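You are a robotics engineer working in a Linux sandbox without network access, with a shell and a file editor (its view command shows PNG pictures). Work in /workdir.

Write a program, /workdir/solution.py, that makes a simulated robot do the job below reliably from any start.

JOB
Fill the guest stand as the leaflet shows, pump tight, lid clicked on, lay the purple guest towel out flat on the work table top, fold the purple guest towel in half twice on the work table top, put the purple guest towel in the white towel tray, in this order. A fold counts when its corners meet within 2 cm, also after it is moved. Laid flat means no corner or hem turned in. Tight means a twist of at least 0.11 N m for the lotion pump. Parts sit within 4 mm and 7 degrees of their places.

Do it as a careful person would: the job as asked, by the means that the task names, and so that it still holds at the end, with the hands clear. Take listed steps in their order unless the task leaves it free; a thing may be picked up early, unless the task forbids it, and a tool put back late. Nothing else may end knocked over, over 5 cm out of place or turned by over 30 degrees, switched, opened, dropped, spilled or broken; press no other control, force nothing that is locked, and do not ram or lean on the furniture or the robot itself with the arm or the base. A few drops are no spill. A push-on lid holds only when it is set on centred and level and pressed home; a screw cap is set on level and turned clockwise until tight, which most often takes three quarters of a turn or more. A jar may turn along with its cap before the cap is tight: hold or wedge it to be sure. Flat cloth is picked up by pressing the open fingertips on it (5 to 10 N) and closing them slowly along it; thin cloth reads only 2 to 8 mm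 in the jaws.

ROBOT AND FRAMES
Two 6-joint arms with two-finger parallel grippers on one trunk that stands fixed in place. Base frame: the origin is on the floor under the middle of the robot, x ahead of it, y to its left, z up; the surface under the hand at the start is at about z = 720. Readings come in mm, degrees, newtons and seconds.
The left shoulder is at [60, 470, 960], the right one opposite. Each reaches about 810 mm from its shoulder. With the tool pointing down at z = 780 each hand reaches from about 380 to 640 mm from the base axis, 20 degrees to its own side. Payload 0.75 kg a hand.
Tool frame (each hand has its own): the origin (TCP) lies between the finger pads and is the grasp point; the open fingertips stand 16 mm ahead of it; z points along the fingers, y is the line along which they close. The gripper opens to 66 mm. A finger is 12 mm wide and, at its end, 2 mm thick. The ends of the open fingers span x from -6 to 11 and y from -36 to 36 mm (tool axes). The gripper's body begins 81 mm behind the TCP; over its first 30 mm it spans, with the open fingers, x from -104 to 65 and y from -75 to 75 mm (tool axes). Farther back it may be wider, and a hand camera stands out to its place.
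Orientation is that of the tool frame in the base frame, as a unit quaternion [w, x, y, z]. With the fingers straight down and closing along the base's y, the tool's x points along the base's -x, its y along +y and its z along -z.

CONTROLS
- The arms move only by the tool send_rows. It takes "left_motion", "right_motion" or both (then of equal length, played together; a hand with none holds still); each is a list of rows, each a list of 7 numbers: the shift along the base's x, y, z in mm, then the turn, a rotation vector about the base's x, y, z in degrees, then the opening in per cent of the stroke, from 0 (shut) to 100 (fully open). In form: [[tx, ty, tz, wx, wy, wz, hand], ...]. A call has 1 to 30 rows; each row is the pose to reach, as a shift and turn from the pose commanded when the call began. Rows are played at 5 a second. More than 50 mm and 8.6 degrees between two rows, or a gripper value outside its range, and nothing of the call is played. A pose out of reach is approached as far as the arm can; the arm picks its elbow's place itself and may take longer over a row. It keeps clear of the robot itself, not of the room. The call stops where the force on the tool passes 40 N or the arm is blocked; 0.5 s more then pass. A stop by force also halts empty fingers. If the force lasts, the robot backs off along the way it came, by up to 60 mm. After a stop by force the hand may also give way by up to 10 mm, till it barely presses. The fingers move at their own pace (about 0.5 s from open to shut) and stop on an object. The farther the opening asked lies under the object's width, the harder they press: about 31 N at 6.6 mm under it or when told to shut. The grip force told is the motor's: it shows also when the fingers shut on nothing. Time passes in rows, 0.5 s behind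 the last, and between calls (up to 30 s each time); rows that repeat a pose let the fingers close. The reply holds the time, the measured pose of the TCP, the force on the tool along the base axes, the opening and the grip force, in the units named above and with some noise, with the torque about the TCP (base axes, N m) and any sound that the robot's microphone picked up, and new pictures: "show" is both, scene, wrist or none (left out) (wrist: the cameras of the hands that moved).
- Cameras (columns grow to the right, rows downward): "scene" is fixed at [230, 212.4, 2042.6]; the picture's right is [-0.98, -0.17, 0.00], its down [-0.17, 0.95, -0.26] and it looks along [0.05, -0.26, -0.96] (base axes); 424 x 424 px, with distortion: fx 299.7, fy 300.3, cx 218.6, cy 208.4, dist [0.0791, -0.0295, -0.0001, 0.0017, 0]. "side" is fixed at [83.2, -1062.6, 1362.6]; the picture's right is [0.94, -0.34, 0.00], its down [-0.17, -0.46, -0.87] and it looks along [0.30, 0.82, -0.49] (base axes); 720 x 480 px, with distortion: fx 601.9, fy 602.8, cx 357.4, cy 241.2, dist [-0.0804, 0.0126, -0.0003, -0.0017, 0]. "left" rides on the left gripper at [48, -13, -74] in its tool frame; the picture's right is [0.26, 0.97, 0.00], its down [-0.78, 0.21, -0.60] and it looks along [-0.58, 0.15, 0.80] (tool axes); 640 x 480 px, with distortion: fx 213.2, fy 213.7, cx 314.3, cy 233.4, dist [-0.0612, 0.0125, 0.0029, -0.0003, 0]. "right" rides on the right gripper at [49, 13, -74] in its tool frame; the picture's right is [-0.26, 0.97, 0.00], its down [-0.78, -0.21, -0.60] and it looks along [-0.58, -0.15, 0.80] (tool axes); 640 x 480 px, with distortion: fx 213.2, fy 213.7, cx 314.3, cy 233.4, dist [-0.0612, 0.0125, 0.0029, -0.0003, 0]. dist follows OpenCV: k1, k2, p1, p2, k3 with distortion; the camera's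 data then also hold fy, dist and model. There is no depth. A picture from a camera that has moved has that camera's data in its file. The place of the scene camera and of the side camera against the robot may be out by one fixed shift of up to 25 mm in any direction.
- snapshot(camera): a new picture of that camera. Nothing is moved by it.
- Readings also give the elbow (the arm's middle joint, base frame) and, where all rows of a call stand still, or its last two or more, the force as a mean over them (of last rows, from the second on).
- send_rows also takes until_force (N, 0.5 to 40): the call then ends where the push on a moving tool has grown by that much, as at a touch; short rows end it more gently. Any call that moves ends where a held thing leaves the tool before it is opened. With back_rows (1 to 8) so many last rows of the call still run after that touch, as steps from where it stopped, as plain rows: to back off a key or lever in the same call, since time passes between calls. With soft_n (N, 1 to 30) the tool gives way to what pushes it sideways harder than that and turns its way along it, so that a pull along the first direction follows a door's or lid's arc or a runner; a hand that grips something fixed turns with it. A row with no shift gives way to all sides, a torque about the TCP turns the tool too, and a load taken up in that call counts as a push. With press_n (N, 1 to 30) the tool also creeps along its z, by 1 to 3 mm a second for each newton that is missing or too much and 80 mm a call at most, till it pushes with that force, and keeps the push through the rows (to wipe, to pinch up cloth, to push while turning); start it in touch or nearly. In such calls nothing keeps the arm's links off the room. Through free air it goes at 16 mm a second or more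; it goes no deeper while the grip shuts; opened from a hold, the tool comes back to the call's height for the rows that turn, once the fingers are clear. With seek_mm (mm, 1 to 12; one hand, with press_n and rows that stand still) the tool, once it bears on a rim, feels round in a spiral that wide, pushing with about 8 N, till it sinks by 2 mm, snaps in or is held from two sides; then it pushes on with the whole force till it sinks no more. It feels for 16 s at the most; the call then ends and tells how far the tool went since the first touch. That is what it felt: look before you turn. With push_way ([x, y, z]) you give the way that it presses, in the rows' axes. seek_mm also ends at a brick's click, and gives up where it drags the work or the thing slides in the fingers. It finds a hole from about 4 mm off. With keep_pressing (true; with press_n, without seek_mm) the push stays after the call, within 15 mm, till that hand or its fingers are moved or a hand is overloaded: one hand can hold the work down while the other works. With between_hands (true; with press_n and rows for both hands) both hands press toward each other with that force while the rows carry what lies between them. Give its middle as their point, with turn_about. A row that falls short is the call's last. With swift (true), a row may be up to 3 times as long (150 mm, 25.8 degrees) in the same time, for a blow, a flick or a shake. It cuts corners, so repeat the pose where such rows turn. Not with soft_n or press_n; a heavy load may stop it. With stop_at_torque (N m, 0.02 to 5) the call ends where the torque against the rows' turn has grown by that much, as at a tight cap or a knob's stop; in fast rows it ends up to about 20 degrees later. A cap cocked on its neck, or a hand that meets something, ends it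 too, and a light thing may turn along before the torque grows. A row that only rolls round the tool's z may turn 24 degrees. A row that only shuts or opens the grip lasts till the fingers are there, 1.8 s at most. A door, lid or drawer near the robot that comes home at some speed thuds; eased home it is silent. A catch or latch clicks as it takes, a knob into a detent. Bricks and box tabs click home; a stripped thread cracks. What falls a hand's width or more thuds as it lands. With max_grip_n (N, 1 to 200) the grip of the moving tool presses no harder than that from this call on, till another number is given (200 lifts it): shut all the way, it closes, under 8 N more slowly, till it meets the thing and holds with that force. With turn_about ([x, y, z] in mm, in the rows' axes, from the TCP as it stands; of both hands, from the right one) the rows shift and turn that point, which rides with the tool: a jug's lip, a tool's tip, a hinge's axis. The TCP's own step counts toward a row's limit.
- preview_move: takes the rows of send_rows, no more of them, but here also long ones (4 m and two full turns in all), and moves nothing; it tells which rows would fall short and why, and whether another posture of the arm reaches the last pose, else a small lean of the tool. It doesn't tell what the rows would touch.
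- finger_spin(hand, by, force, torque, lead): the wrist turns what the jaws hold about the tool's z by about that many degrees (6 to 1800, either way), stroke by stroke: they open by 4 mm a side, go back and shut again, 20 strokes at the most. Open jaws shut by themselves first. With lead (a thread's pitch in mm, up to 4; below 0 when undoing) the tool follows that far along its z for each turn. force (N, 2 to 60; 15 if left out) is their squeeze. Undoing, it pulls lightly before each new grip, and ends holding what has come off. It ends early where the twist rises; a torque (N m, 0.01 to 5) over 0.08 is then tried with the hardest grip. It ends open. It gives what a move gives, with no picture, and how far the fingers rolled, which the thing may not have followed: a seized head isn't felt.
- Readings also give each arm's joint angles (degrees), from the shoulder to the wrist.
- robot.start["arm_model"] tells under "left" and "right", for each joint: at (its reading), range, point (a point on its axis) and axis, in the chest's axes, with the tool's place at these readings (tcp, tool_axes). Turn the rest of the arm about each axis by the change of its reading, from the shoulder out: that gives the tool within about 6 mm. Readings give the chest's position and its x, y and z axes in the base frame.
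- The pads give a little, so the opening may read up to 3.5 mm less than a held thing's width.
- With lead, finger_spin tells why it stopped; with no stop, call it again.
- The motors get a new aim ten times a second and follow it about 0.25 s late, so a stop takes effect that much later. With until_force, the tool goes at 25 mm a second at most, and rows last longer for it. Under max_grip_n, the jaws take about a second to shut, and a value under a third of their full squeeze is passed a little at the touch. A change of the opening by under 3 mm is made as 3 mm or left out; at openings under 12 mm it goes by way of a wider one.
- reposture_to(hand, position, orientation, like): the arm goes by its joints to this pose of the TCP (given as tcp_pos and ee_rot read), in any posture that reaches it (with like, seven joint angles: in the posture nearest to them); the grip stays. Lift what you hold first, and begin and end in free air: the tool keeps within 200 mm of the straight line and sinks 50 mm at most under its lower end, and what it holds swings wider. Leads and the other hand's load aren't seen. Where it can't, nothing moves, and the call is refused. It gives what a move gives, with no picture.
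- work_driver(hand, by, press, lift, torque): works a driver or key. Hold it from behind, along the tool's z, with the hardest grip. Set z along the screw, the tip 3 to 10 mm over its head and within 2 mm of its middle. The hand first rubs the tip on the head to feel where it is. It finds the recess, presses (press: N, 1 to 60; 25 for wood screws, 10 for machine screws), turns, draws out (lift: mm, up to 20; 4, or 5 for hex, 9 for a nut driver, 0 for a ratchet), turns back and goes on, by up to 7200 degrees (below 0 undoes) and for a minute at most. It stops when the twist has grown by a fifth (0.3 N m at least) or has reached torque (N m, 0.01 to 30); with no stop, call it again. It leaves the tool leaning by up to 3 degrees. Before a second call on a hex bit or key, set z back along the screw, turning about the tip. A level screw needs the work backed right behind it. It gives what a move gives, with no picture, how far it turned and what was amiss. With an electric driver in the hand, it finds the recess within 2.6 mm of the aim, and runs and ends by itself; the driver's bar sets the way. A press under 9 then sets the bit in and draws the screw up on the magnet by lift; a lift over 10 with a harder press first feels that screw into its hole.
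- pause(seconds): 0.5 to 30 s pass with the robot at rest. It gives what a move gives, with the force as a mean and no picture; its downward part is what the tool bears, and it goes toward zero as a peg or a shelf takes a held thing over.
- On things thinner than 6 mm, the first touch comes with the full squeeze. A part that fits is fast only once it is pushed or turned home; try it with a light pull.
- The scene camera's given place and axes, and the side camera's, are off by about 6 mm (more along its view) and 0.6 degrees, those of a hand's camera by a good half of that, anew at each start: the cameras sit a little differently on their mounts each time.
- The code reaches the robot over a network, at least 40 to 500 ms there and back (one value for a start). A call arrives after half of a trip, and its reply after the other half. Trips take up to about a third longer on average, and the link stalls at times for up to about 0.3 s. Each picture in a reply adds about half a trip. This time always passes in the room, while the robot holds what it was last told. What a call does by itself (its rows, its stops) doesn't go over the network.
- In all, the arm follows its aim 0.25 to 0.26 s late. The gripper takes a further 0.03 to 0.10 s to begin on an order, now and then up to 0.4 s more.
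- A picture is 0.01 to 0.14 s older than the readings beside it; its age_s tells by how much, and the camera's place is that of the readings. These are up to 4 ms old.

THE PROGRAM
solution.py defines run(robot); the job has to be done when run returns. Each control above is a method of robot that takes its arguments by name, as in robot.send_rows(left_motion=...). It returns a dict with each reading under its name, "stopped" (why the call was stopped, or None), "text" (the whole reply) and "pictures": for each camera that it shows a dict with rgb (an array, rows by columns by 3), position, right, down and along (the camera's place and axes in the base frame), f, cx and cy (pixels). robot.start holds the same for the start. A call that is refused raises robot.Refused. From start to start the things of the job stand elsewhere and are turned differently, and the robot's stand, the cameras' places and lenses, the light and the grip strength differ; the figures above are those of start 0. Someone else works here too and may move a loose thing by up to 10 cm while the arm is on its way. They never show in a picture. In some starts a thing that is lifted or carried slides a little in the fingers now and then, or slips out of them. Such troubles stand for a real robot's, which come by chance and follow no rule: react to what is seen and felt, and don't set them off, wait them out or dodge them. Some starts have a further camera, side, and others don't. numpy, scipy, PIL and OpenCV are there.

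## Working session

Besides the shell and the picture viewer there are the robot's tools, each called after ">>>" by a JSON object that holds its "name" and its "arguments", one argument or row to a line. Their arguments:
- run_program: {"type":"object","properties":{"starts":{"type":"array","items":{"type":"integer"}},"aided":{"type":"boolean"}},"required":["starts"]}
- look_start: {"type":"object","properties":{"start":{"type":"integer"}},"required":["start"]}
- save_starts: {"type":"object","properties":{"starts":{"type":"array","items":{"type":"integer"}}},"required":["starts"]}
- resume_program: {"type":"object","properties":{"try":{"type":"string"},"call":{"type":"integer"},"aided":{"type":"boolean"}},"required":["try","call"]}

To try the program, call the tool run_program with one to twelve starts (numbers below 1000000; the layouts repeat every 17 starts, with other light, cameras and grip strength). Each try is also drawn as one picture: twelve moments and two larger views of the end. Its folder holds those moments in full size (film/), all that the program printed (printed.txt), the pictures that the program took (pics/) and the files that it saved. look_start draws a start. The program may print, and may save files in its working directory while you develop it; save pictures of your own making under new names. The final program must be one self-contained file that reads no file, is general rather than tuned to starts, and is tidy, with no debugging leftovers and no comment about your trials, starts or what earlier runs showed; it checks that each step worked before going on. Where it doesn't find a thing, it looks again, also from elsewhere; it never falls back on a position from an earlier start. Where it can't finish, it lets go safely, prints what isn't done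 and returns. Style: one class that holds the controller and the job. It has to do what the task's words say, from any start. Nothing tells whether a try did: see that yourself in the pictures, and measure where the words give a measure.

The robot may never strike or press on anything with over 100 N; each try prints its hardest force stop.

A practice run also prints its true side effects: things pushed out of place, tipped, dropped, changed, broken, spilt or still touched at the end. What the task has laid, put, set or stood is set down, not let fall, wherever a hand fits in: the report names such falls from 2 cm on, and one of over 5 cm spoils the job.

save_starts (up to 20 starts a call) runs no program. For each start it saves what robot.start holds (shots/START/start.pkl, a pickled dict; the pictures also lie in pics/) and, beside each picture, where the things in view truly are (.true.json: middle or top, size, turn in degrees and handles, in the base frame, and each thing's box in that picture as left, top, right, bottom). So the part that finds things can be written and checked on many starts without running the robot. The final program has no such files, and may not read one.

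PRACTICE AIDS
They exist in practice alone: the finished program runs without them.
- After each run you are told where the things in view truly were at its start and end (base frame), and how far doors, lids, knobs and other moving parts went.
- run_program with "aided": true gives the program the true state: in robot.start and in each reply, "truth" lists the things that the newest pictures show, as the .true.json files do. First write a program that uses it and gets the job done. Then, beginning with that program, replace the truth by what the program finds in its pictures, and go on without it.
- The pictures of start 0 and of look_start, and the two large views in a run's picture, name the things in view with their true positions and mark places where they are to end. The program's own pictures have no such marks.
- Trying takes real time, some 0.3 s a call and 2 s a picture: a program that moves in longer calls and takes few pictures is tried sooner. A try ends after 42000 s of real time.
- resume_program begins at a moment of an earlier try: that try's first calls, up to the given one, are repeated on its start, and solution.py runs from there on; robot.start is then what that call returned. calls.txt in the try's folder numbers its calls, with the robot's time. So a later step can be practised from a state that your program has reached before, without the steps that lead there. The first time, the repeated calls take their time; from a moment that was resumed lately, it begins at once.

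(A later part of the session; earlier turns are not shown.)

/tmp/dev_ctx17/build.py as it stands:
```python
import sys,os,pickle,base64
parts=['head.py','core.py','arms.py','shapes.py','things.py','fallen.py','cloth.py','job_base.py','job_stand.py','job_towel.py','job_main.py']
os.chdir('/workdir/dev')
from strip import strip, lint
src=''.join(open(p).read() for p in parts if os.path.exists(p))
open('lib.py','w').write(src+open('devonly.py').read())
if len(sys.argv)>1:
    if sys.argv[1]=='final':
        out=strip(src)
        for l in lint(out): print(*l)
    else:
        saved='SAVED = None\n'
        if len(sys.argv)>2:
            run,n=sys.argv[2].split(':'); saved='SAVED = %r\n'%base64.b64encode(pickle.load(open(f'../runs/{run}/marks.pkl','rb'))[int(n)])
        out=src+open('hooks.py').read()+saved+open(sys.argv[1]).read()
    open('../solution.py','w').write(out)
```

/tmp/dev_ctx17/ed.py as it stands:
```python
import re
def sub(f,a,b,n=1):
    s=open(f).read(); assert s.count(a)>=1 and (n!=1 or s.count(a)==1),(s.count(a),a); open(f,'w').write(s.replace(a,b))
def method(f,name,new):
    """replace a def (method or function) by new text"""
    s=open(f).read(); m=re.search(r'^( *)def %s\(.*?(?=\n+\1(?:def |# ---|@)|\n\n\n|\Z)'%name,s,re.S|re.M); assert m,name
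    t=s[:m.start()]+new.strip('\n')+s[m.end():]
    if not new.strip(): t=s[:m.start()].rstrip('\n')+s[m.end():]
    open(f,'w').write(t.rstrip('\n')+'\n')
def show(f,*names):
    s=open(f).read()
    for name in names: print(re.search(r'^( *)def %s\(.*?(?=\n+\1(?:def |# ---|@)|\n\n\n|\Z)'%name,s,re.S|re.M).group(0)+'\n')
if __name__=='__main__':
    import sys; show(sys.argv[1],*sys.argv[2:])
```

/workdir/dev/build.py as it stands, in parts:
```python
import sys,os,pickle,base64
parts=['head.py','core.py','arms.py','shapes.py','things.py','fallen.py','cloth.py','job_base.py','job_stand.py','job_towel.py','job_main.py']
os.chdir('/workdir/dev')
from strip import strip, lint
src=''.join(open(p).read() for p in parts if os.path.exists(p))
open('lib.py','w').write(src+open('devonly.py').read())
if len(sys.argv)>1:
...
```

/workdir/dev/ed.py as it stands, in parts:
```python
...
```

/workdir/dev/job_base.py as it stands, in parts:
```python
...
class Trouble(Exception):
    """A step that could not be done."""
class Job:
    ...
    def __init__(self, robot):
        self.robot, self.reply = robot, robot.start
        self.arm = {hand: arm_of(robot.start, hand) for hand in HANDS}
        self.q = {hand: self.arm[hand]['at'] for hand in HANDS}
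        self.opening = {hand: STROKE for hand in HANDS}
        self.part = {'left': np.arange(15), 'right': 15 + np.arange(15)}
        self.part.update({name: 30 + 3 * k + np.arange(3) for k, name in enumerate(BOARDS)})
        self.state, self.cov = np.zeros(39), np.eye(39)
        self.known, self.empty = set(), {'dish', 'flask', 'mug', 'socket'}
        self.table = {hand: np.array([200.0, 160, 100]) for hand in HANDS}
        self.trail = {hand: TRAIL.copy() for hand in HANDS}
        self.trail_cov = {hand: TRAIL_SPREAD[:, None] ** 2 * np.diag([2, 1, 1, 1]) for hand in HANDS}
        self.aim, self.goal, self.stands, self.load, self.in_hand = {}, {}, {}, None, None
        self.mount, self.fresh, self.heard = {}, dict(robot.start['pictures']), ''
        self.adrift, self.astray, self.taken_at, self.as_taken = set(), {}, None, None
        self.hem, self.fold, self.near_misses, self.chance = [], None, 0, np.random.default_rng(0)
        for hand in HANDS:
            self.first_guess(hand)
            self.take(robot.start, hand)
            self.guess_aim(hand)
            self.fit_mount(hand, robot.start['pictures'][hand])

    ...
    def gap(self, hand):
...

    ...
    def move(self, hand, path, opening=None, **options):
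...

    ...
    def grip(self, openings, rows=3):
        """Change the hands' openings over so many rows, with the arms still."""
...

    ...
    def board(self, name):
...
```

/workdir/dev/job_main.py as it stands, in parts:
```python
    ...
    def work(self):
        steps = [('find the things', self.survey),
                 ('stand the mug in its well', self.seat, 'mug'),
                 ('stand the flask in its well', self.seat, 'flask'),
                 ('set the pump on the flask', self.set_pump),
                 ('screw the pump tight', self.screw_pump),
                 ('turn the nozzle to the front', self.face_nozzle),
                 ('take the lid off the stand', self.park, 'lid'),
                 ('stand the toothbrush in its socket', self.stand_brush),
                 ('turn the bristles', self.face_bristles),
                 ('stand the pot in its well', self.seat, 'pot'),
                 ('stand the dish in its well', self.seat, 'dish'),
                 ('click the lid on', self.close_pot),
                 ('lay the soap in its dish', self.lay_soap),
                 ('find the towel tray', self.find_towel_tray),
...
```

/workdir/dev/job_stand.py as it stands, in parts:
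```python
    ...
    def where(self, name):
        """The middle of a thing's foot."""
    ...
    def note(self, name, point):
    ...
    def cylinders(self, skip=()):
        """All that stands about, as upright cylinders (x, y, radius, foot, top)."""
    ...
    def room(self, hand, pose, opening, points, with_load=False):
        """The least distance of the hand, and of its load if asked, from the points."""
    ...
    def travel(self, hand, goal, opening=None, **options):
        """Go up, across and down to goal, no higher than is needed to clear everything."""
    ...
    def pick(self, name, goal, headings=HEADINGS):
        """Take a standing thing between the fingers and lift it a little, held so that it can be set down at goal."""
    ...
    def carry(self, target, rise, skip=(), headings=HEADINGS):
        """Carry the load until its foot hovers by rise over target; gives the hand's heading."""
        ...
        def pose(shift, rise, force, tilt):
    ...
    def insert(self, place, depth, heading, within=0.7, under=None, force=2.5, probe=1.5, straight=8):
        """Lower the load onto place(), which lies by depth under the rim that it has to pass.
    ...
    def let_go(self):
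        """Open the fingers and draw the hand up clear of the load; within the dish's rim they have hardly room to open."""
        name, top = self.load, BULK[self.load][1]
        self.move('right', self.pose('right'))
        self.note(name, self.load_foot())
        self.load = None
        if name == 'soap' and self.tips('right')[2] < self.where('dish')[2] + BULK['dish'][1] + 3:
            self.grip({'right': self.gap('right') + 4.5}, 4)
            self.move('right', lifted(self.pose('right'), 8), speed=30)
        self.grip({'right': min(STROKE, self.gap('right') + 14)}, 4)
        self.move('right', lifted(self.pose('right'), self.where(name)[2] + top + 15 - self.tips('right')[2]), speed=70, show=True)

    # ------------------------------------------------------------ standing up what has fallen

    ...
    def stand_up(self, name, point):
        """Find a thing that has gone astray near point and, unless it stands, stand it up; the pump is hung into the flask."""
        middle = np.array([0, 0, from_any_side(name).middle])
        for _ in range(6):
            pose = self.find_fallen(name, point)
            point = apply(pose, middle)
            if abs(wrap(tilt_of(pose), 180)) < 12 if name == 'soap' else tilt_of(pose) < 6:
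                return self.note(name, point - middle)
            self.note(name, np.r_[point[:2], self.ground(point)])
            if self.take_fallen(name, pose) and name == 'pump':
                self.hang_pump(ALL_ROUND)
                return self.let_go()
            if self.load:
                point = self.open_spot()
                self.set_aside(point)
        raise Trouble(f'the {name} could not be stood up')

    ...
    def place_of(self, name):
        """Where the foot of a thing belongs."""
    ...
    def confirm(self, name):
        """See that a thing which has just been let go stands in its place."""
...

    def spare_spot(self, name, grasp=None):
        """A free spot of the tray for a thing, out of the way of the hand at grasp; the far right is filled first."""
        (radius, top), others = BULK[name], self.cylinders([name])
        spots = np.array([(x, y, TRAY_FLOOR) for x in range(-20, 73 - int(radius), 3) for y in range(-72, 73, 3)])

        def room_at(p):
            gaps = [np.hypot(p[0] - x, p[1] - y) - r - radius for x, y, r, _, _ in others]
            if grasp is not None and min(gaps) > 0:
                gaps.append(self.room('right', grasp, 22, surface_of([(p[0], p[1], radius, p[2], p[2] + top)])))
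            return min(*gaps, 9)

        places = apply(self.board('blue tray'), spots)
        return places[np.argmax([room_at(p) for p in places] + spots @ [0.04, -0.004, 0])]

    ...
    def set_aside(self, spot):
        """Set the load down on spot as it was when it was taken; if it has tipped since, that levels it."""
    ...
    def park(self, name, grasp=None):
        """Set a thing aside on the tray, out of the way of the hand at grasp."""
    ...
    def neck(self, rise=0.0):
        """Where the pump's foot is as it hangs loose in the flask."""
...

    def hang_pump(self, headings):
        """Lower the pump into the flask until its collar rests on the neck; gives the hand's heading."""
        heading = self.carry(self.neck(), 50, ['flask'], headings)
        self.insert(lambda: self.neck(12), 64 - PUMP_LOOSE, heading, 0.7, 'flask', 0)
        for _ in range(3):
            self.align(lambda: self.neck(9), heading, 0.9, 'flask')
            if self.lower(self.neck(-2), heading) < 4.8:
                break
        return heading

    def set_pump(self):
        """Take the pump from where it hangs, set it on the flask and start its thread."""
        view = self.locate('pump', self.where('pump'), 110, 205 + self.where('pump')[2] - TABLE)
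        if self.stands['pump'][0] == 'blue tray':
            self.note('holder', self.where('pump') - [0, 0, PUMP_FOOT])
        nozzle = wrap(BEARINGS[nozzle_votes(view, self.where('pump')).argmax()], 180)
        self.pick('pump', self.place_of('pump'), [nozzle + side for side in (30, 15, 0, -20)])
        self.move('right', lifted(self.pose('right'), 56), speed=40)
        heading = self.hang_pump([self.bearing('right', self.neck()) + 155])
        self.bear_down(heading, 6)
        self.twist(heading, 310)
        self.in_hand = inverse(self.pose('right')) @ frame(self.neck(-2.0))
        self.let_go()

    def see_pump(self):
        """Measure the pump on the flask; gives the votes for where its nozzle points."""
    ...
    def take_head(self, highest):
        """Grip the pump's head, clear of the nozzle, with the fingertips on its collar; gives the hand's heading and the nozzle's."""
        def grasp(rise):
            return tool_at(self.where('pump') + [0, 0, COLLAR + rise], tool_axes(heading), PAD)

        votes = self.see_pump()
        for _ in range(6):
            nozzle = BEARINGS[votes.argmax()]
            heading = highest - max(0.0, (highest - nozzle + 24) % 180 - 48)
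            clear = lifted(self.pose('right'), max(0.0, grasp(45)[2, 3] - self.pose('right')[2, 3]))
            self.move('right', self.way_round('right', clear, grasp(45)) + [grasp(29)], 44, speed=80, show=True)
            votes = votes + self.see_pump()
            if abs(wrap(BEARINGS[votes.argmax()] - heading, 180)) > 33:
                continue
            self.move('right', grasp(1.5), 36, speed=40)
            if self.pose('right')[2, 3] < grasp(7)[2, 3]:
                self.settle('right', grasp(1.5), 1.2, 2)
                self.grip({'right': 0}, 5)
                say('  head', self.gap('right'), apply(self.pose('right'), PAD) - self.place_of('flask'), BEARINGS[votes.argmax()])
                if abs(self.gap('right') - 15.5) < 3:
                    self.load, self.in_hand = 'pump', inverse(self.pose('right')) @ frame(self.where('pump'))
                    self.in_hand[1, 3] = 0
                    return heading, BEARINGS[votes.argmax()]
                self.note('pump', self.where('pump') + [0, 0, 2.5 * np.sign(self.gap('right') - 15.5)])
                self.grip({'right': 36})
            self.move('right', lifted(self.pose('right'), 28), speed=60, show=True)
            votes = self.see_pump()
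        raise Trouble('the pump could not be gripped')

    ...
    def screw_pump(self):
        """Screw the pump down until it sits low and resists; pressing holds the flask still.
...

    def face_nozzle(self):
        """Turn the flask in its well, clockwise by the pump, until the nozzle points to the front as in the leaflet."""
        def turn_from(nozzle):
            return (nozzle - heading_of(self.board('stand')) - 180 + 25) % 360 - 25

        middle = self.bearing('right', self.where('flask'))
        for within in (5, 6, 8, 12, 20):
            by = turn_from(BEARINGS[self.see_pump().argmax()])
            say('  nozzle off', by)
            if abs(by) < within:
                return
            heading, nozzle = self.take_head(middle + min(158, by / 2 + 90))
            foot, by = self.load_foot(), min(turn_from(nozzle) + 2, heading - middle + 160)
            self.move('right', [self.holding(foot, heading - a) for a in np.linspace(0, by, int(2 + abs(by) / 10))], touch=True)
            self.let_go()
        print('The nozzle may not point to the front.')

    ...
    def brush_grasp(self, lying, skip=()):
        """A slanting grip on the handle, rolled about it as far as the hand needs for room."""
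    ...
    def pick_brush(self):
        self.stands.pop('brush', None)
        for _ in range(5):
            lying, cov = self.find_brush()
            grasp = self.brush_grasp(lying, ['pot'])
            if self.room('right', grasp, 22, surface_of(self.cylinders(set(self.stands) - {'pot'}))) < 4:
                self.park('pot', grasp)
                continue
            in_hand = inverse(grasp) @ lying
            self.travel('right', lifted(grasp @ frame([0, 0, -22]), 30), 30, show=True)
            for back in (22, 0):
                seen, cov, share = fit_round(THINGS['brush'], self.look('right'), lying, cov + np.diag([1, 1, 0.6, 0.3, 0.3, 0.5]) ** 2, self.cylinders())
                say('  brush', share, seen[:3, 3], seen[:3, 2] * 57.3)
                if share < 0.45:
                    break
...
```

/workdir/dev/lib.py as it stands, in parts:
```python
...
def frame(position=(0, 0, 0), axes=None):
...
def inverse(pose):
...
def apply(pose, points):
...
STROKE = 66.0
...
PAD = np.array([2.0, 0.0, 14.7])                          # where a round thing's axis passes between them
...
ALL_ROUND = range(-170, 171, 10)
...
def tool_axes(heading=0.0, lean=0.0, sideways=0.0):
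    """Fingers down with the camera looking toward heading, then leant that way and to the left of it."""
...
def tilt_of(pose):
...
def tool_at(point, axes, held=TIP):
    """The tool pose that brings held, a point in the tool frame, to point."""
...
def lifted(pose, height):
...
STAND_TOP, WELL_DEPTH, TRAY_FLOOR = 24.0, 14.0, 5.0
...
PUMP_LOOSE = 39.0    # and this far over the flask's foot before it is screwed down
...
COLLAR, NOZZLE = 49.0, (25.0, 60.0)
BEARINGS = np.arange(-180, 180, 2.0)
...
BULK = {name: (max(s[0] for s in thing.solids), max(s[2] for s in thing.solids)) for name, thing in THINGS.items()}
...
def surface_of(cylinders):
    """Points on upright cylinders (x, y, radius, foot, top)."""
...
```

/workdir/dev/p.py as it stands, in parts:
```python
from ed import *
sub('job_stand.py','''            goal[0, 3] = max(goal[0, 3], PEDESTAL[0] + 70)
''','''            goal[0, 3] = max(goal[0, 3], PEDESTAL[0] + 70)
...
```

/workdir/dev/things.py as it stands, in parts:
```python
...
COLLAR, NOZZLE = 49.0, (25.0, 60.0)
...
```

```bash
cd /workdir/dev && cp -r /workdir/dev /tmp/dev_ctx18 && cat > /tmp/p181.py <<'E'
from ed import sub, method
f='job_stand.py'
sub(f,'''        self.grip({'right': min(STROKE, self.gap('right') + 14)}, 4)
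        self.move('right', lifted(self.pose('right'), self.where(name)[2] + top + 15''','''        self.grip({'right': min(STROKE, self.gap('right') + 14)}, 4)
        if name == 'pump' and tilt_of(self.pose('right')) < 145:    # a finger may be under the nozzle
            self.move('right', self.pose('right') @ frame([0, 0, -35]), speed=40)
        self.move('right', lifted(self.pose('right'), self.where(name)[2] + top + 15''')
sub(f,'''                self.hang_pump(ALL_ROUND)
                return self.let_go()
''','''                self.hang_pump(ALL_ROUND, 2.5)
                return self.let_go()
''')
sub(f,'''    def hang_pump(self, headings):
        """Lower the pump into the flask until its collar rests on the neck; gives the hand's heading."""
        heading = self.carry(self.neck(), 50, ['flask'], headings)
        self.insert(lambda: self.neck(12), 64 - PUMP_LOOSE, heading, 0.7, 'flask', 0)
''','''    def hang_pump(self, headings, probe=1.5):
        """Lower the pump into the flask until its collar rests on the neck; gives the hand's heading."""
        self.stands['flask'] = self.seated['flask']
        heading = self.carry(self.neck(), 50, ['flask'], headings)
        self.insert(lambda: self.neck(12), 64 - PUMP_LOOSE, heading, 0.7, 'flask', 0, probe)
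''')
sub(f,'''        self.let_go()
        self.confirm(name)
''','''        self.let_go()
        self.confirm(name)
        self.seated[name] = self.stands[name]
''')
sub(f,'''        self.in_hand = inverse(self.pose('right')) @ frame(self.neck(-2.0))
        self.let_go()
''','''        self.in_hand = inverse(self.pose('right')) @ frame(self.neck(-2.0))
        self.let_go()
        self.seated['pump'] = self.stands['pump']
''')
sub(f,'''        votes = self.see_pump()
        for _ in range(6):
            nozzle = BEARINGS[votes.argmax()]
''','''        votes, gap = self.see_pump(), HEAD
        for _ in range(6):
            if gap < 3:
                self.confirm('flask')
                self.astray['pump'] = self.where('pump')
                self.seated.pop('pump', None)
                raise Trouble('the pump has come off the flask')
            nozzle = BEARINGS[votes.argmax()]
''')
sub(f,'''                if abs(self.gap('right') - 15.5) < 3:
''','''                gap = self.gap('right')
                if abs(gap - HEAD) < 3:
''')
sub(f,'''2.5 * np.sign(self.gap('right') - 15.5)])''','''2.5 * np.sign(gap - HEAD)])''')
sub(f,'''    def face_nozzle(self):''','''    def fit_pump(self):
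        if 'pump' not in self.seated:
            self.set_pump()
        self.screw_pump()

    def face_nozzle(self):''')
method(f,'spare_spot','''    def spare_spot(self, name, brush=None):
        """A free spot of the tray for a thing, clear of the lying brush and of the hand that is to take it.

        The far right is filled first; while the brush has not been looked for, the near side is left to it."""
        (radius, top), others = BULK[name], self.cylinders([name])
        nearest, farthest, grasp = -20, 72 - int(radius), None
        if brush is not None:
            nearest, grasp = -farthest, self.brush_grasp(brush, [name])
            others += [(x, y, 7, z, z) for x, y, z in apply(brush, [(0, 0, along) for along in range(0, 160, 10)])]
        spots = np.array([(x, y, TRAY_FLOOR) for x in range(nearest, farthest + 1, 3) for y in range(-72, 73, 3)])

        def room_at(p):
            gaps = [np.hypot(p[0] - x, p[1] - y) - r - radius for x, y, r, _, _ in others]
            if grasp is not None and min(gaps) > 0:
                gaps.append(self.room('right', grasp, 22, surface_of([(p[0], p[1], radius, p[2], p[2] + top)])))
            return min(*gaps, 9)

        places = apply(self.board('blue tray'), spots)
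        return places[np.argmax([room_at(p) for p in places] + spots @ [0.04, -0.004, 0])]
''')
method(f,'park','''    def park(self, name, brush=None):
        """Set a thing aside on the tray."""
        spot = self.spare_spot(name, brush)
        self.pick(name, spot)
        self.set_aside(spot)
''')
sub(f,"self.park('pot', grasp)","self.park('pot', lying)")
sub('job_base.py',"self.adrift, self.astray, self.taken_at, self.as_taken = set(), {}, None, None","self.adrift, self.astray, self.seated, self.taken_at, self.as_taken = set(), {}, {}, None, None")
sub('job_main.py','''                 ('set the pump on the flask', self.set_pump),
                 ('screw the pump tight', self.screw_pump),
''','''                 ('screw the pump tight onto the flask', self.fit_pump),
''')
E
PYTHONPATH=. python /tmp/p181.py; grep -n "^COLLAR\|^HEAD\|^TWIST" *.py | grep -v "^lib" | head; sed -n 20,45p job_base.py | cut -c1-170; cat e28.py | head -70
```

```text
arms.py:13:HEADINGS = sorted(range(-120, 121, 10), key=abs)          # the ways that a hand may face, the best first
things.py:37:TWIST = 0.16         # N m at which the pump is taken to be tight
things.py:38:COLLAR, NOZZLE = 49.0, (25.0, 60.0)
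    def __init__(self, robot):
        self.robot, self.reply = robot, robot.start
        self.arm = {hand: arm_of(robot.start, hand) for hand in HANDS}
        self.q = {hand: self.arm[hand]['at'] for hand in HANDS}
        self.opening = {hand: STROKE for hand in HANDS}
        self.part = {'left': np.arange(15), 'right': 15 + np.arange(15)}
        self.part.update({name: 30 + 3 * k + np.arange(3) for k, name in enumerate(BOARDS)})
        self.state, self.cov = np.zeros(39), np.eye(39)
        self.known, self.empty = set(), {'dish', 'flask', 'mug', 'socket'}
        self.table = {hand: np.array([200.0, 160, 100]) for hand in HANDS}
        self.trail = {hand: TRAIL.copy() for hand in HANDS}
        self.trail_cov = {hand: TRAIL_SPREAD[:, None] ** 2 * np.diag([2, 1, 1, 1]) for hand in HANDS}
        self.aim, self.goal, self.stands, self.load, self.in_hand = {}, {}, {}, None, None
        self.mount, self.fresh, self.heard = {}, dict(robot.start['pictures']), ''
        self.adrift, self.astray, self.seated, self.taken_at, self.as_taken = set(), {}, {}, None, None
        self.hem, self.fold, self.near_misses, self.chance = [], None, 0, np.random.default_rng(0)
        for hand in HANDS:
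            self.first_guess(hand)
            self.take(robot.start, hand)
            self.guess_aim(hand)
            self.fit_mount(hand, robot.start['pictures'][hand])

    # ------------------------------------------------------------ where the hands are

    def first_guess(self, hand):
        """The joints may be off by degrees, but over the table the tool's place is off by millimetres only."""
def dropper(J, L, names, rng, rows=(4, 11)):
    send = L.__getattr__('send_rows'); todo = set(names)
    def send_rows(**k):
        m = k.get('right_motion')
        if J.load in todo and m and len(m) > 9 and np.hypot(*m[-1][:2]) > 60:
            todo.discard(J.load); n = min(int(rng.integers(*rows)), len(m) - 1); shut = m[0][6]; wide = min(100, (J.gap('right') + 9) * 100 / STROKE)
            say('NOTE DROP', J.load, n, len(L.log))
            send(right_motion=m[:n - 1] + [r[:6] + [wide] for r in m[n - 1:n + 1]])
            r = dict(send(right_motion=[[0.0] * 6 + [shut]] * 2)); r['stopped'] = 'the held thing left the tool'; return r
        return send(**k)
    L.send_rows = send_rows
    return todo
class Cap(Exception): pass
def body(J, L):
    rng = np.random.default_rng(int(L.start['pictures']['right']['rgb'].sum()))
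    names = [['pump', 'brush', 'pot'], ['flask', 'lid', 'pot'], ['pump', 'lid', 'brush'], ['lid', 'brush', 'pot']][int(rng.integers(4))]
    print('DROPS', names); dropper(J, L, names, rng, (5, 11))
    call = J.call
    def capped(*a, **k):
        if J.reply['time'] > 1500: raise Cap()
        return call(*a, **k)
    def towel(): print('STAND DONE'); raise Cap()
    J.call, J.find_towel_tray = capped, towel
    global mark
    old = mark
    def mark(J, L):
        kept = {k: J.__dict__.pop(k) for k in ('call', 'find_towel_tray')}; n = old(J, L); J.__dict__.update(kept); return n
    try: J.work()
    except Cap: pass
def run(robot): dev(robot, body)
```

```bash
cd /workdir/dev && PYTHONPATH=. python - <<'E'
from ed import sub
sub('things.py',"COLLAR, NOZZLE = 49.0, (25.0, 60.0)","COLLAR, NOZZLE = 49.0, (25.0, 60.0)\nHEAD = 15.5          # the opening with the pump's head between the fingers")
E
for s in 20 21; do echo "## $s"; awk '/righting True/{f=1} /== screw/{f=0} f' ../runs/064_start$s/log.txt | grep "under\|tip\|aligned\|lowered\|closed" | sed 's/  */ /g' | awk '{printf "%s |", $0; if ($1=="aligned"||$1=="closed") printf "\n"}' | sed 's/under/u/g; s/ -0\. \]/]/g' | cut -c1-330; done
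```

```text
## 20
 tip 0.19 [ 0.1 0.7] | u 0.68 [-1. -0.5 -0.4] | tip 0.23 [0. 0.7 0. ] | u 0.63 [ 0.4 0.1 -0.3] | tip 0.23 [0. 0.6 0. ] | u 0.72 [ 0.4 -0.1 -0.4] | tip 0.23 [-0. 0.6 0. ] | u 0.68 [-0.4 0. -0.4] | tip 0.19 [0.1 0.6 0. ] | u 0.67 [-0.2 -0.1 -0.5] | aligned 4 [0.3 0.3 0.6] |
 lowered 0.6225533351079093 [ 1.1 1.1 17.6] [2.4, 1.3, -2.1] | tip 0.12 [0.1 0.3 0. ] | u 0.48 [ 1.4 0.1 -0.7] | tip 0.0 [0. 0. 0.] | u 0.58 [-0.1 -0.1 -0.3] | tip 0.0 [0. 0. 0.] | u 0.43 [0.4 0.1 0.1] | aligned 2 [-0.1 -0.3 -0.7] |
 tip 0.0 [0. 0. 0.] | u 0.43 [2.1 0.7 0.1] | tip 0.04 [ 0. 0.1] | u 0.45 [-0.8 -0.1 -0.1] | tip 0.0 [-0. -0. 0.] | u 0.55 [-0.3 0.1 -0.5] | aligned 2 [ 0.5 0. -1.6] |
 tip 0.0 [0. 0. 0.] | u 0.36 [ 1.4 0.2 -0.1] | tip 0.0 [0. 0. 0.] | u 0.59 [-0.9 0.1 -0.5] | tip 0.0 [0. 0. 0.] | u 0.46 [-0.1 0. 0.1] | aligned 2 [ 0.9 -0.1 -0.7] |
 tip 0.25 [-1.2 -0.1 0. ] | u 0.57 [-1. -0. -0.1] | tip 0.0 [0. 0. 0.] | u 0.51 [ 0.1 0. -0.1] | tip 0.0 [0. 0. 0.] | u 0.44 [-0.1 -0.3] | tip 0.0 [0. 0. 0.] | u 0.4 [ 0. -0. -0.1] | tip 0.0 [0. 0. 0.] | u 0.38 [ 0.3 -0. -0.1] | tip 0.0 [0. 0. 0.] | u 0.51 [-0.1 0.1 -0.1] | aligned 5 [-0.8 -0.3 -2.6] |
 lowered 7.518186675728202 [ 2.6 -0.2 24.5] [2.7, 1.1, 5.8] | tip 0.0 [0. 0. 0.] | u 0.53 [-0.2 -0.1] | tip 0.0 [0. 0. 0.] | u 0.49 [-0.2 0.1 -0.1] | tip 0.0 [0. 0. 0.] | u 0.55 [-0.2 -0.2] | tip 0.0 [0. 0. 0.] | u 0.5 [ 0.1 -0.1] | tip 0.0 [0. 0. 0.] | u 0.53 [-0.5 0.2] | tip 0.0 [0. 0. 0.] | u 0.5 [ 0.4 -0.2 -0.1] | aligned 5 
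 lowered 8.212958940686349 [ 2.9 -0.4 25.2] [-2.7, -0.9, 1.4] | tip 0.0 [0. 0. 0.] | u 0.5 [-0.3 0.] | tip 0.0 [0. 0. 0.] | u 0.62 [ 0.1 0.] | aligned 1 [0.4 0.1 1.1] |
 lowered -1.89357738612523 [-0.9 -1.1 15.1] [5.1, 1.9, 2.1] | tip 0.0 [0. 0. 0.] | u 0.53 [-0.3 0. 0. ] | tip 0.0 [0. 0. 0.] | u 0.55 [ 0.2 0.2 -0.1] | tip 0.0 [0. 0. 0.] | u 0.53 [-0.1 0.] | aligned 2 [ 0.7 -0.5 -1.6] |
 tip 0.0 [0. 0. 0.] | u 0.48 [-0.9 -0. 0. ] | tip 0.0 [0. 0. 0.] | u 0.51 [ 1. 0.3] | aligned 1 [-0.7 0.3 1.6] |
 tip 0.0 [0. 0. 0.] | u 0.41 [ 1. 0.6] | tip 0.0 [0. 0. 0.] | u 0.53 [-0.9 -0.2] | tip 0.0 [0. 0. 0.] | u 0.51 [-0. -0.1] | tip 0.0 [0. 0. 0.] | u 0.5 [-0.1 0.1 0. ] | aligned 3 [ 0.4 0.3 -1.3] |
 closed 10.9 [54.8 -1.5 25.3] [54.7 0. 25.8] |
 closed 10.6 [54.5 1.4 26.1] [54.7 -0. 25.8] |
 aligned 2 [-0.5 0.4 -0.5] |
 lowered -2.8011367996460876 [-2.7 1.1 27.2] [-2.0, 0.4, -2.2] | aligned 5 [-0.8 0.7 -0.8] |
 lowered 0.8797676133979166 [ 1.1 1.1 30.9] [0.2, 0.5, -1.7] | aligned 5 [ 6.2 6. -6.5] |
 lowered 1.3165611204813104 [ 2.5 -0.4 31.3] [-0.8, -0.3, -0.3] | aligned 5 [-0.4 -0.1 -0.8] |
 lowered 0.9294525781009497 [ 2.7 -1.5 30.9] [4.3, -0.6, -1.8] |
## 21
 tip 0.12 [-0.1 -0.2 0. ] | u 0.76 [-1.1 -0.3 -0.3] | tip 0.35 [ 0. -0.6 0. ] | u 0.72 [-0.2 -0.2 -0.4] | tip 0.15 [0.1 0.5 0. ] | u 0.73 [ 0.4 -0.1 -0.5] | tip 0.15 [ 0.1 0.4] | u 0.79 [-0.1 0. -0.6] | aligned 3 [-0.3 0.1 -0.3] |
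 lowered 0.1557648184360687 [ 0.3 1.1 17.2] [1.0, 1.5, -3.4] | tip 0.0 [0. 0. 0.] | u 0.53 [ 0.8 0.1 -0.5] | tip 0.0 [ 0. -0. 0.] | u 0.49 [ 0.3 0. -0.3] | tip 0.0 [ 0. -0. 0.] | u 0.5 [ 0.1 -0.2 -0.3] | tip 0.0 [ 0. 0. -0.] | u 0.51 [-0.1 0. -0.3] | aligned 3 [-0.3 0.7 -0.3] |
 tip 0.0 [0. 0. 0.] | u 0.36 [2.4 0.3 0.2] | tip 0.0 [0. 0. 0.] | u 0.54 [-2.1 -0. -0.4] | tip 0.0 [0. 0. 0.] | u 0.5 [ 0.1 -0.4 -0.3] | tip 0.0 [0. 0. 0.] | u 0.47 [-0. 0.3 -0.3] | tip 0.0 [0. 0. 0.] | u 0.45 [ 0.1 -0.1 -0.3] | aligned 4 [-0.7 -0.1 -0.6] |
 tip 0.0 [0. 0. 0.] | u 0.35 [2.2 0.2 0. ] | tip 0.0 [0. 0. 0.] | u 0.52 [-2.2 -0.2 -0.4] | tip 0.0 [0. 0. 0.] | u 0.49 [-0.1 0.3 -0.2] | aligned 2 [ 0.5 -0.1 -0.9] |
 tip 0.0 [0. 0. 0.] | u 0.3 [-0.1 -1.4] | tip 0.0 [0. 0. 0.] | u 0.31 [-1.6 -1.3 0. ] | aligned 1 [ 0.6 0.2 -1.3] |
 lowered -0.3571484107175138 [ 1. 1.2 16.6] [5.5, 2.0, -0.6] | tip 0.0 [0. 0. 0.] | u 0.44 [ 0.2 -0.2 0.1] | tip 0.0 [0. 0. 0.] | u 0.39 [ 1.3 0.4] | tip 0.0 [0. 0. 0.] | u 0.31 [0.8 0.2 0. ] | tip 0.0 [0. 0. 0.] | u 0.34 [-0.4 -0.1 0. ] | tip 0.0 [0. 0. 0.] | u 0.34 [0.8 0.1 0. ] | tip 0.0 [0. 0. 0.] | u 0.39 [0.8 0.1 0. ] | al
 tip 0.0 [0. 0. 0.] | u 0.29 [ 1.1 1.8] | tip 0.0 [0. 0. 0.] | u 0.37 [-0.4 1.] | tip 0.0 [0. 0. 0.] | u 0.41 [ 0.5 -0.4 -0.1] | tip 0.0 [0. 0. 0.] | u 0.25 [-0.3 0.4] | tip 0.0 [0. 0. 0.] | u 0.32 [ 0.6 -0.1] | tip 0.0 [0. 0. 0.] | u 0.32 [ 0.2 -0.1] | aligned 5 [0.4 4.4 3.4] |
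 tip 0.0 [0. 0. 0.] | u 0.18 [-1.5 -0.7] | tip 0.0 [0. 0. 0.] | u 0.31 [ 0.3 -0.5] | tip 0.0 [0. 0. 0.] | u 0.37 [ 0.1 -0.6] | tip 0.0 [0. 0. 0.] | u 0.31 [0.2 0.4 0. ] | tip 0.0 [0. 0. 0.] | u 0.3 [ 0.1 -0.5 0. ] | tip 0.0 [0. 0. 0.] | u 0.28 [ 0.2 -0.4] | aligned 5 [2.5 2.4 4. ] |
```

```bash
cd /workdir/runs && for f in 04[9]_start*/log.txt 05[2-9]_start*/log.txt 061_start*/log.txt; do awk -v F=${f%%/*} '/^==/{step=$0} /STOP.*left the tool/{ if (step !~ /towel|screw/) print F, step}' $f; done | cut -c1-90; grep -l "left the tool" 060_start*/printed.txt; ls -d 04[9]_start* 05[2-4]_start* 05[89]_start* 06[01]_start* | wc -l
```

```text
052_start32 == turn the nozzle to the front (120) 256.1
053_start19 == set the pump on the flask (51) 113.1
054_start34 == stand the dish in its well (233) 482.5
054_start35 == stand the flask in its well (13) 28.4
054_start35 == stand the pot in its well (197) 415.9
055_start47 
055_start47 
055_start47 
055_start47 
055_start48 
055_start49 
055_start49 
055_start49 
055_start49 
055_start49 
055_start51 
055_start51 
055_start51 
055_start51 
055_start52 
055_start52 
055_start52 
055_start53 
055_start53 
055_start58 
055_start61 
055_start61 
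055_start61 
055_start61 
056_start62 
056_start63 
056_start63 
056_start64 
056_start64 
056_start64 
056_start64 
056_start64 
056_start64 
056_start64 
056_start65 
056_start65 
056_start65 
056_start65 
056_start65 
056_start66 
056_start66 
056_start66 
056_start66 
056_start66 
056_start67 
056_start67 
056_start68 
056_start68 
056_start69 
056_start69 
056_start69 
056_start69 
056_start69 
056_start69 
056_start69 
056_start69 
056_start69 
056_start69 
056_start69 
056_start70 
056_start70 
056_start70 
056_start70 
056_start70 
056_start70 
056_start70 
056_start70 
056_start70 
056_start70 
056_start70 
056_start70 
056_start70 
056_start70 
056_start70 
056_start70 
056_start71 
056_start72 
056_start72 
057_start55 
057_start55 
057_start55 
057_start55 
057_start55 
057_start55 
057_start56 
057_start56 
057_start56 
057_start56 
057_start56 
057_start56 
057_start59 
057_start59 
057_start60 
057_start60 
057_start60 
057_start74 
057_start74 
057_start75 
057_start76 
057_start76 
057_start76 
057_start76 
057_start76 
057_start77 
057_start77 
057_start77 
057_start77 
057_start77 
057_start77 
057_start77 
057_start78 
057_start81 
057_start81 
057_start81 
057_start81 
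057_start82 
057_start82 
057_start83 
057_start83 
057_start83 
057_start83 
057_start83 
057_start83 
059_start102 == lay the soap in its dish (198) 497.6
059_start103 == stand the dish in its well (183) 409.7
061_start111 == stand the pot in its well (173) 435.6
061_start113 == stand the pot in its well (169) 386.4
060_start210/printed.txt
94
```

```bash
cd /workdir/dev && PYTHONPATH=. python - <<'E'
from ed import sub
f='job_stand.py'
sub(f,'''        self.let_go()
        self.seated['pump'] = self.stands['pump']
''','''        self.let_go()
''')
sub(f,'''        self.confirm(name)
        self.seated[name] = self.stands[name]
''','''        self.confirm(name)
''')
sub(f,'''        self.stands['flask'] = self.seated['flask']
''','')
sub(f,'''                self.hang_pump(ALL_ROUND, 2.5)
                return self.let_go()
''','''                self.hang_pump(ALL_ROUND, 2.5)
                self.let_go()
                self.note('flask', self.place_of('flask'))
                self.note('pump', self.neck())
                return self.travel('right', tool_at(self.neck(COLLAR + 45), tool_axes(0), PAD), 44, show=True)
''')
sub(f,'''                self.seated.pop('pump', None)
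''','')
sub(f,'''        if 'pump' not in self.seated:
            self.set_pump()
''','''        if np.linalg.norm(self.where('pump') - self.neck()) > 20:
            self.set_pump()
''')
sub('job_base.py',"self.adrift, self.astray, self.seated, self.taken_at, self.as_taken = set(), {}, {}, None, None","self.adrift, self.astray, self.taken_at, self.as_taken = set(), {}, None, None")
E
python ed.py job_stand.py note search travel | cut -c1-170
sed -e "s/names = \[\['pump.*$/names = ['pump']/" -e "s/J.call, J.find_towel_tray = capped, towel/J.call, J.park = capped, towel/" -e "s/def towel(): print('STAND DONE')/def towel(*a): print('PUMP DONE')/" -e "s/('call', 'find_towel_tray')/('call', 'park')/" -e "s/> 1500/> 900/" e28.py > e29.py; grep -n "names =\|park\|900" e29.py
```

```text
    def note(self, name, point):
        board = 'stand' if self.over('stand', point) else 'blue tray'
        self.stands[name] = board, apply(inverse(self.board(board)), point)

    def search(self, name, view, middle, span):
        """Search a view for a standing thing within span of middle; tells whether it was found."""
        steps = np.arange(-span, span, 3.0)
        feet = np.stack(np.meshgrid(middle[0] + steps, middle[1] + steps, TABLE), -1).reshape(-1, 3)
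        feet[:, 2] = self.ground(feet) + PUMP_FOOT * (name == 'pump')
        for x, y, radius, _, _ in self.cylinders([name, 'holder']):
            feet = feet[np.hypot(feet[:, 0] - x, feet[:, 1] - y) > radius + THINGS[name].solids[0][0] - 6]
        if name == 'pump':
            feet = np.vstack([feet[self.over('blue tray', feet, -10)], self.place_of('flask') + [0, 0, PUMP_LOOSE]])
        guesses = round_guesses(THINGS[name], view, feet, 5) if len(feet) else []
        fits = [(score, *self.check(name, view, foot)) for score, foot in guesses]
        _, foot, share = max(fits, key=lambda fit: fit[2] + 0.5 * fit[0], default=(0, None, 0))
        if share > 0.45:
            self.note(name, foot)
        return share > 0.45

    def travel(self, hand, goal, opening=None, **options):
        """Go up, across and down to goal, no higher than is needed to clear everything."""
        start, points = self.pose(hand), np.r_[self.obstacles(), self.other_arm(hand)]
        size, lowest, ways = max(self.gap(hand), opening or 0), min(start[2, 3], goal[2, 3]), []
        for height in np.arange(lowest, max(lowest + 1, 1060), 8.0):
            way = self.way_round(hand, *[lifted(pose, max(0, height - pose[2, 3])) for pose in (start, goal)])
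            ways.append((min(min(self.room(hand, pose, size, points, True), pose[2, 3] - lowest + 12) for pose in way), way))
            if ways[-1][0] > 9:
                break
        stopped = self.move(hand, max(ways, key=lambda way: round(way[0]))[1] + [goal], opening, **options)
        if stopped:
            away = -70 * turn([0, 0, self.bearing(hand, self.tips(hand))])[:, 0] if stopped == self.CROWDED else [0, 0, 30]
            self.move(hand, frame(away) @ self.pose(hand), until_force=20)
            raise Trouble(f'the {hand} arm was stopped: {stopped}')

16:    names = ['pump']
20:        if J.reply['time'] > 900: raise Cap()
23:    J.call, J.park = capped, towel
27:        kept = {k: J.__dict__.pop(k) for k in ('call', 'park')}; n = old(J, L); J.__dict__.update(kept); return n
```

```bash
cd /workdir/dev && python build.py e29.py && timeout 500 python dry.py 0 2>&1 | tail -4 | cut -c1-200
```

```text
0 340 brush:j4=85 | pot:L8 | dish:clr-1 | lid:L7
```

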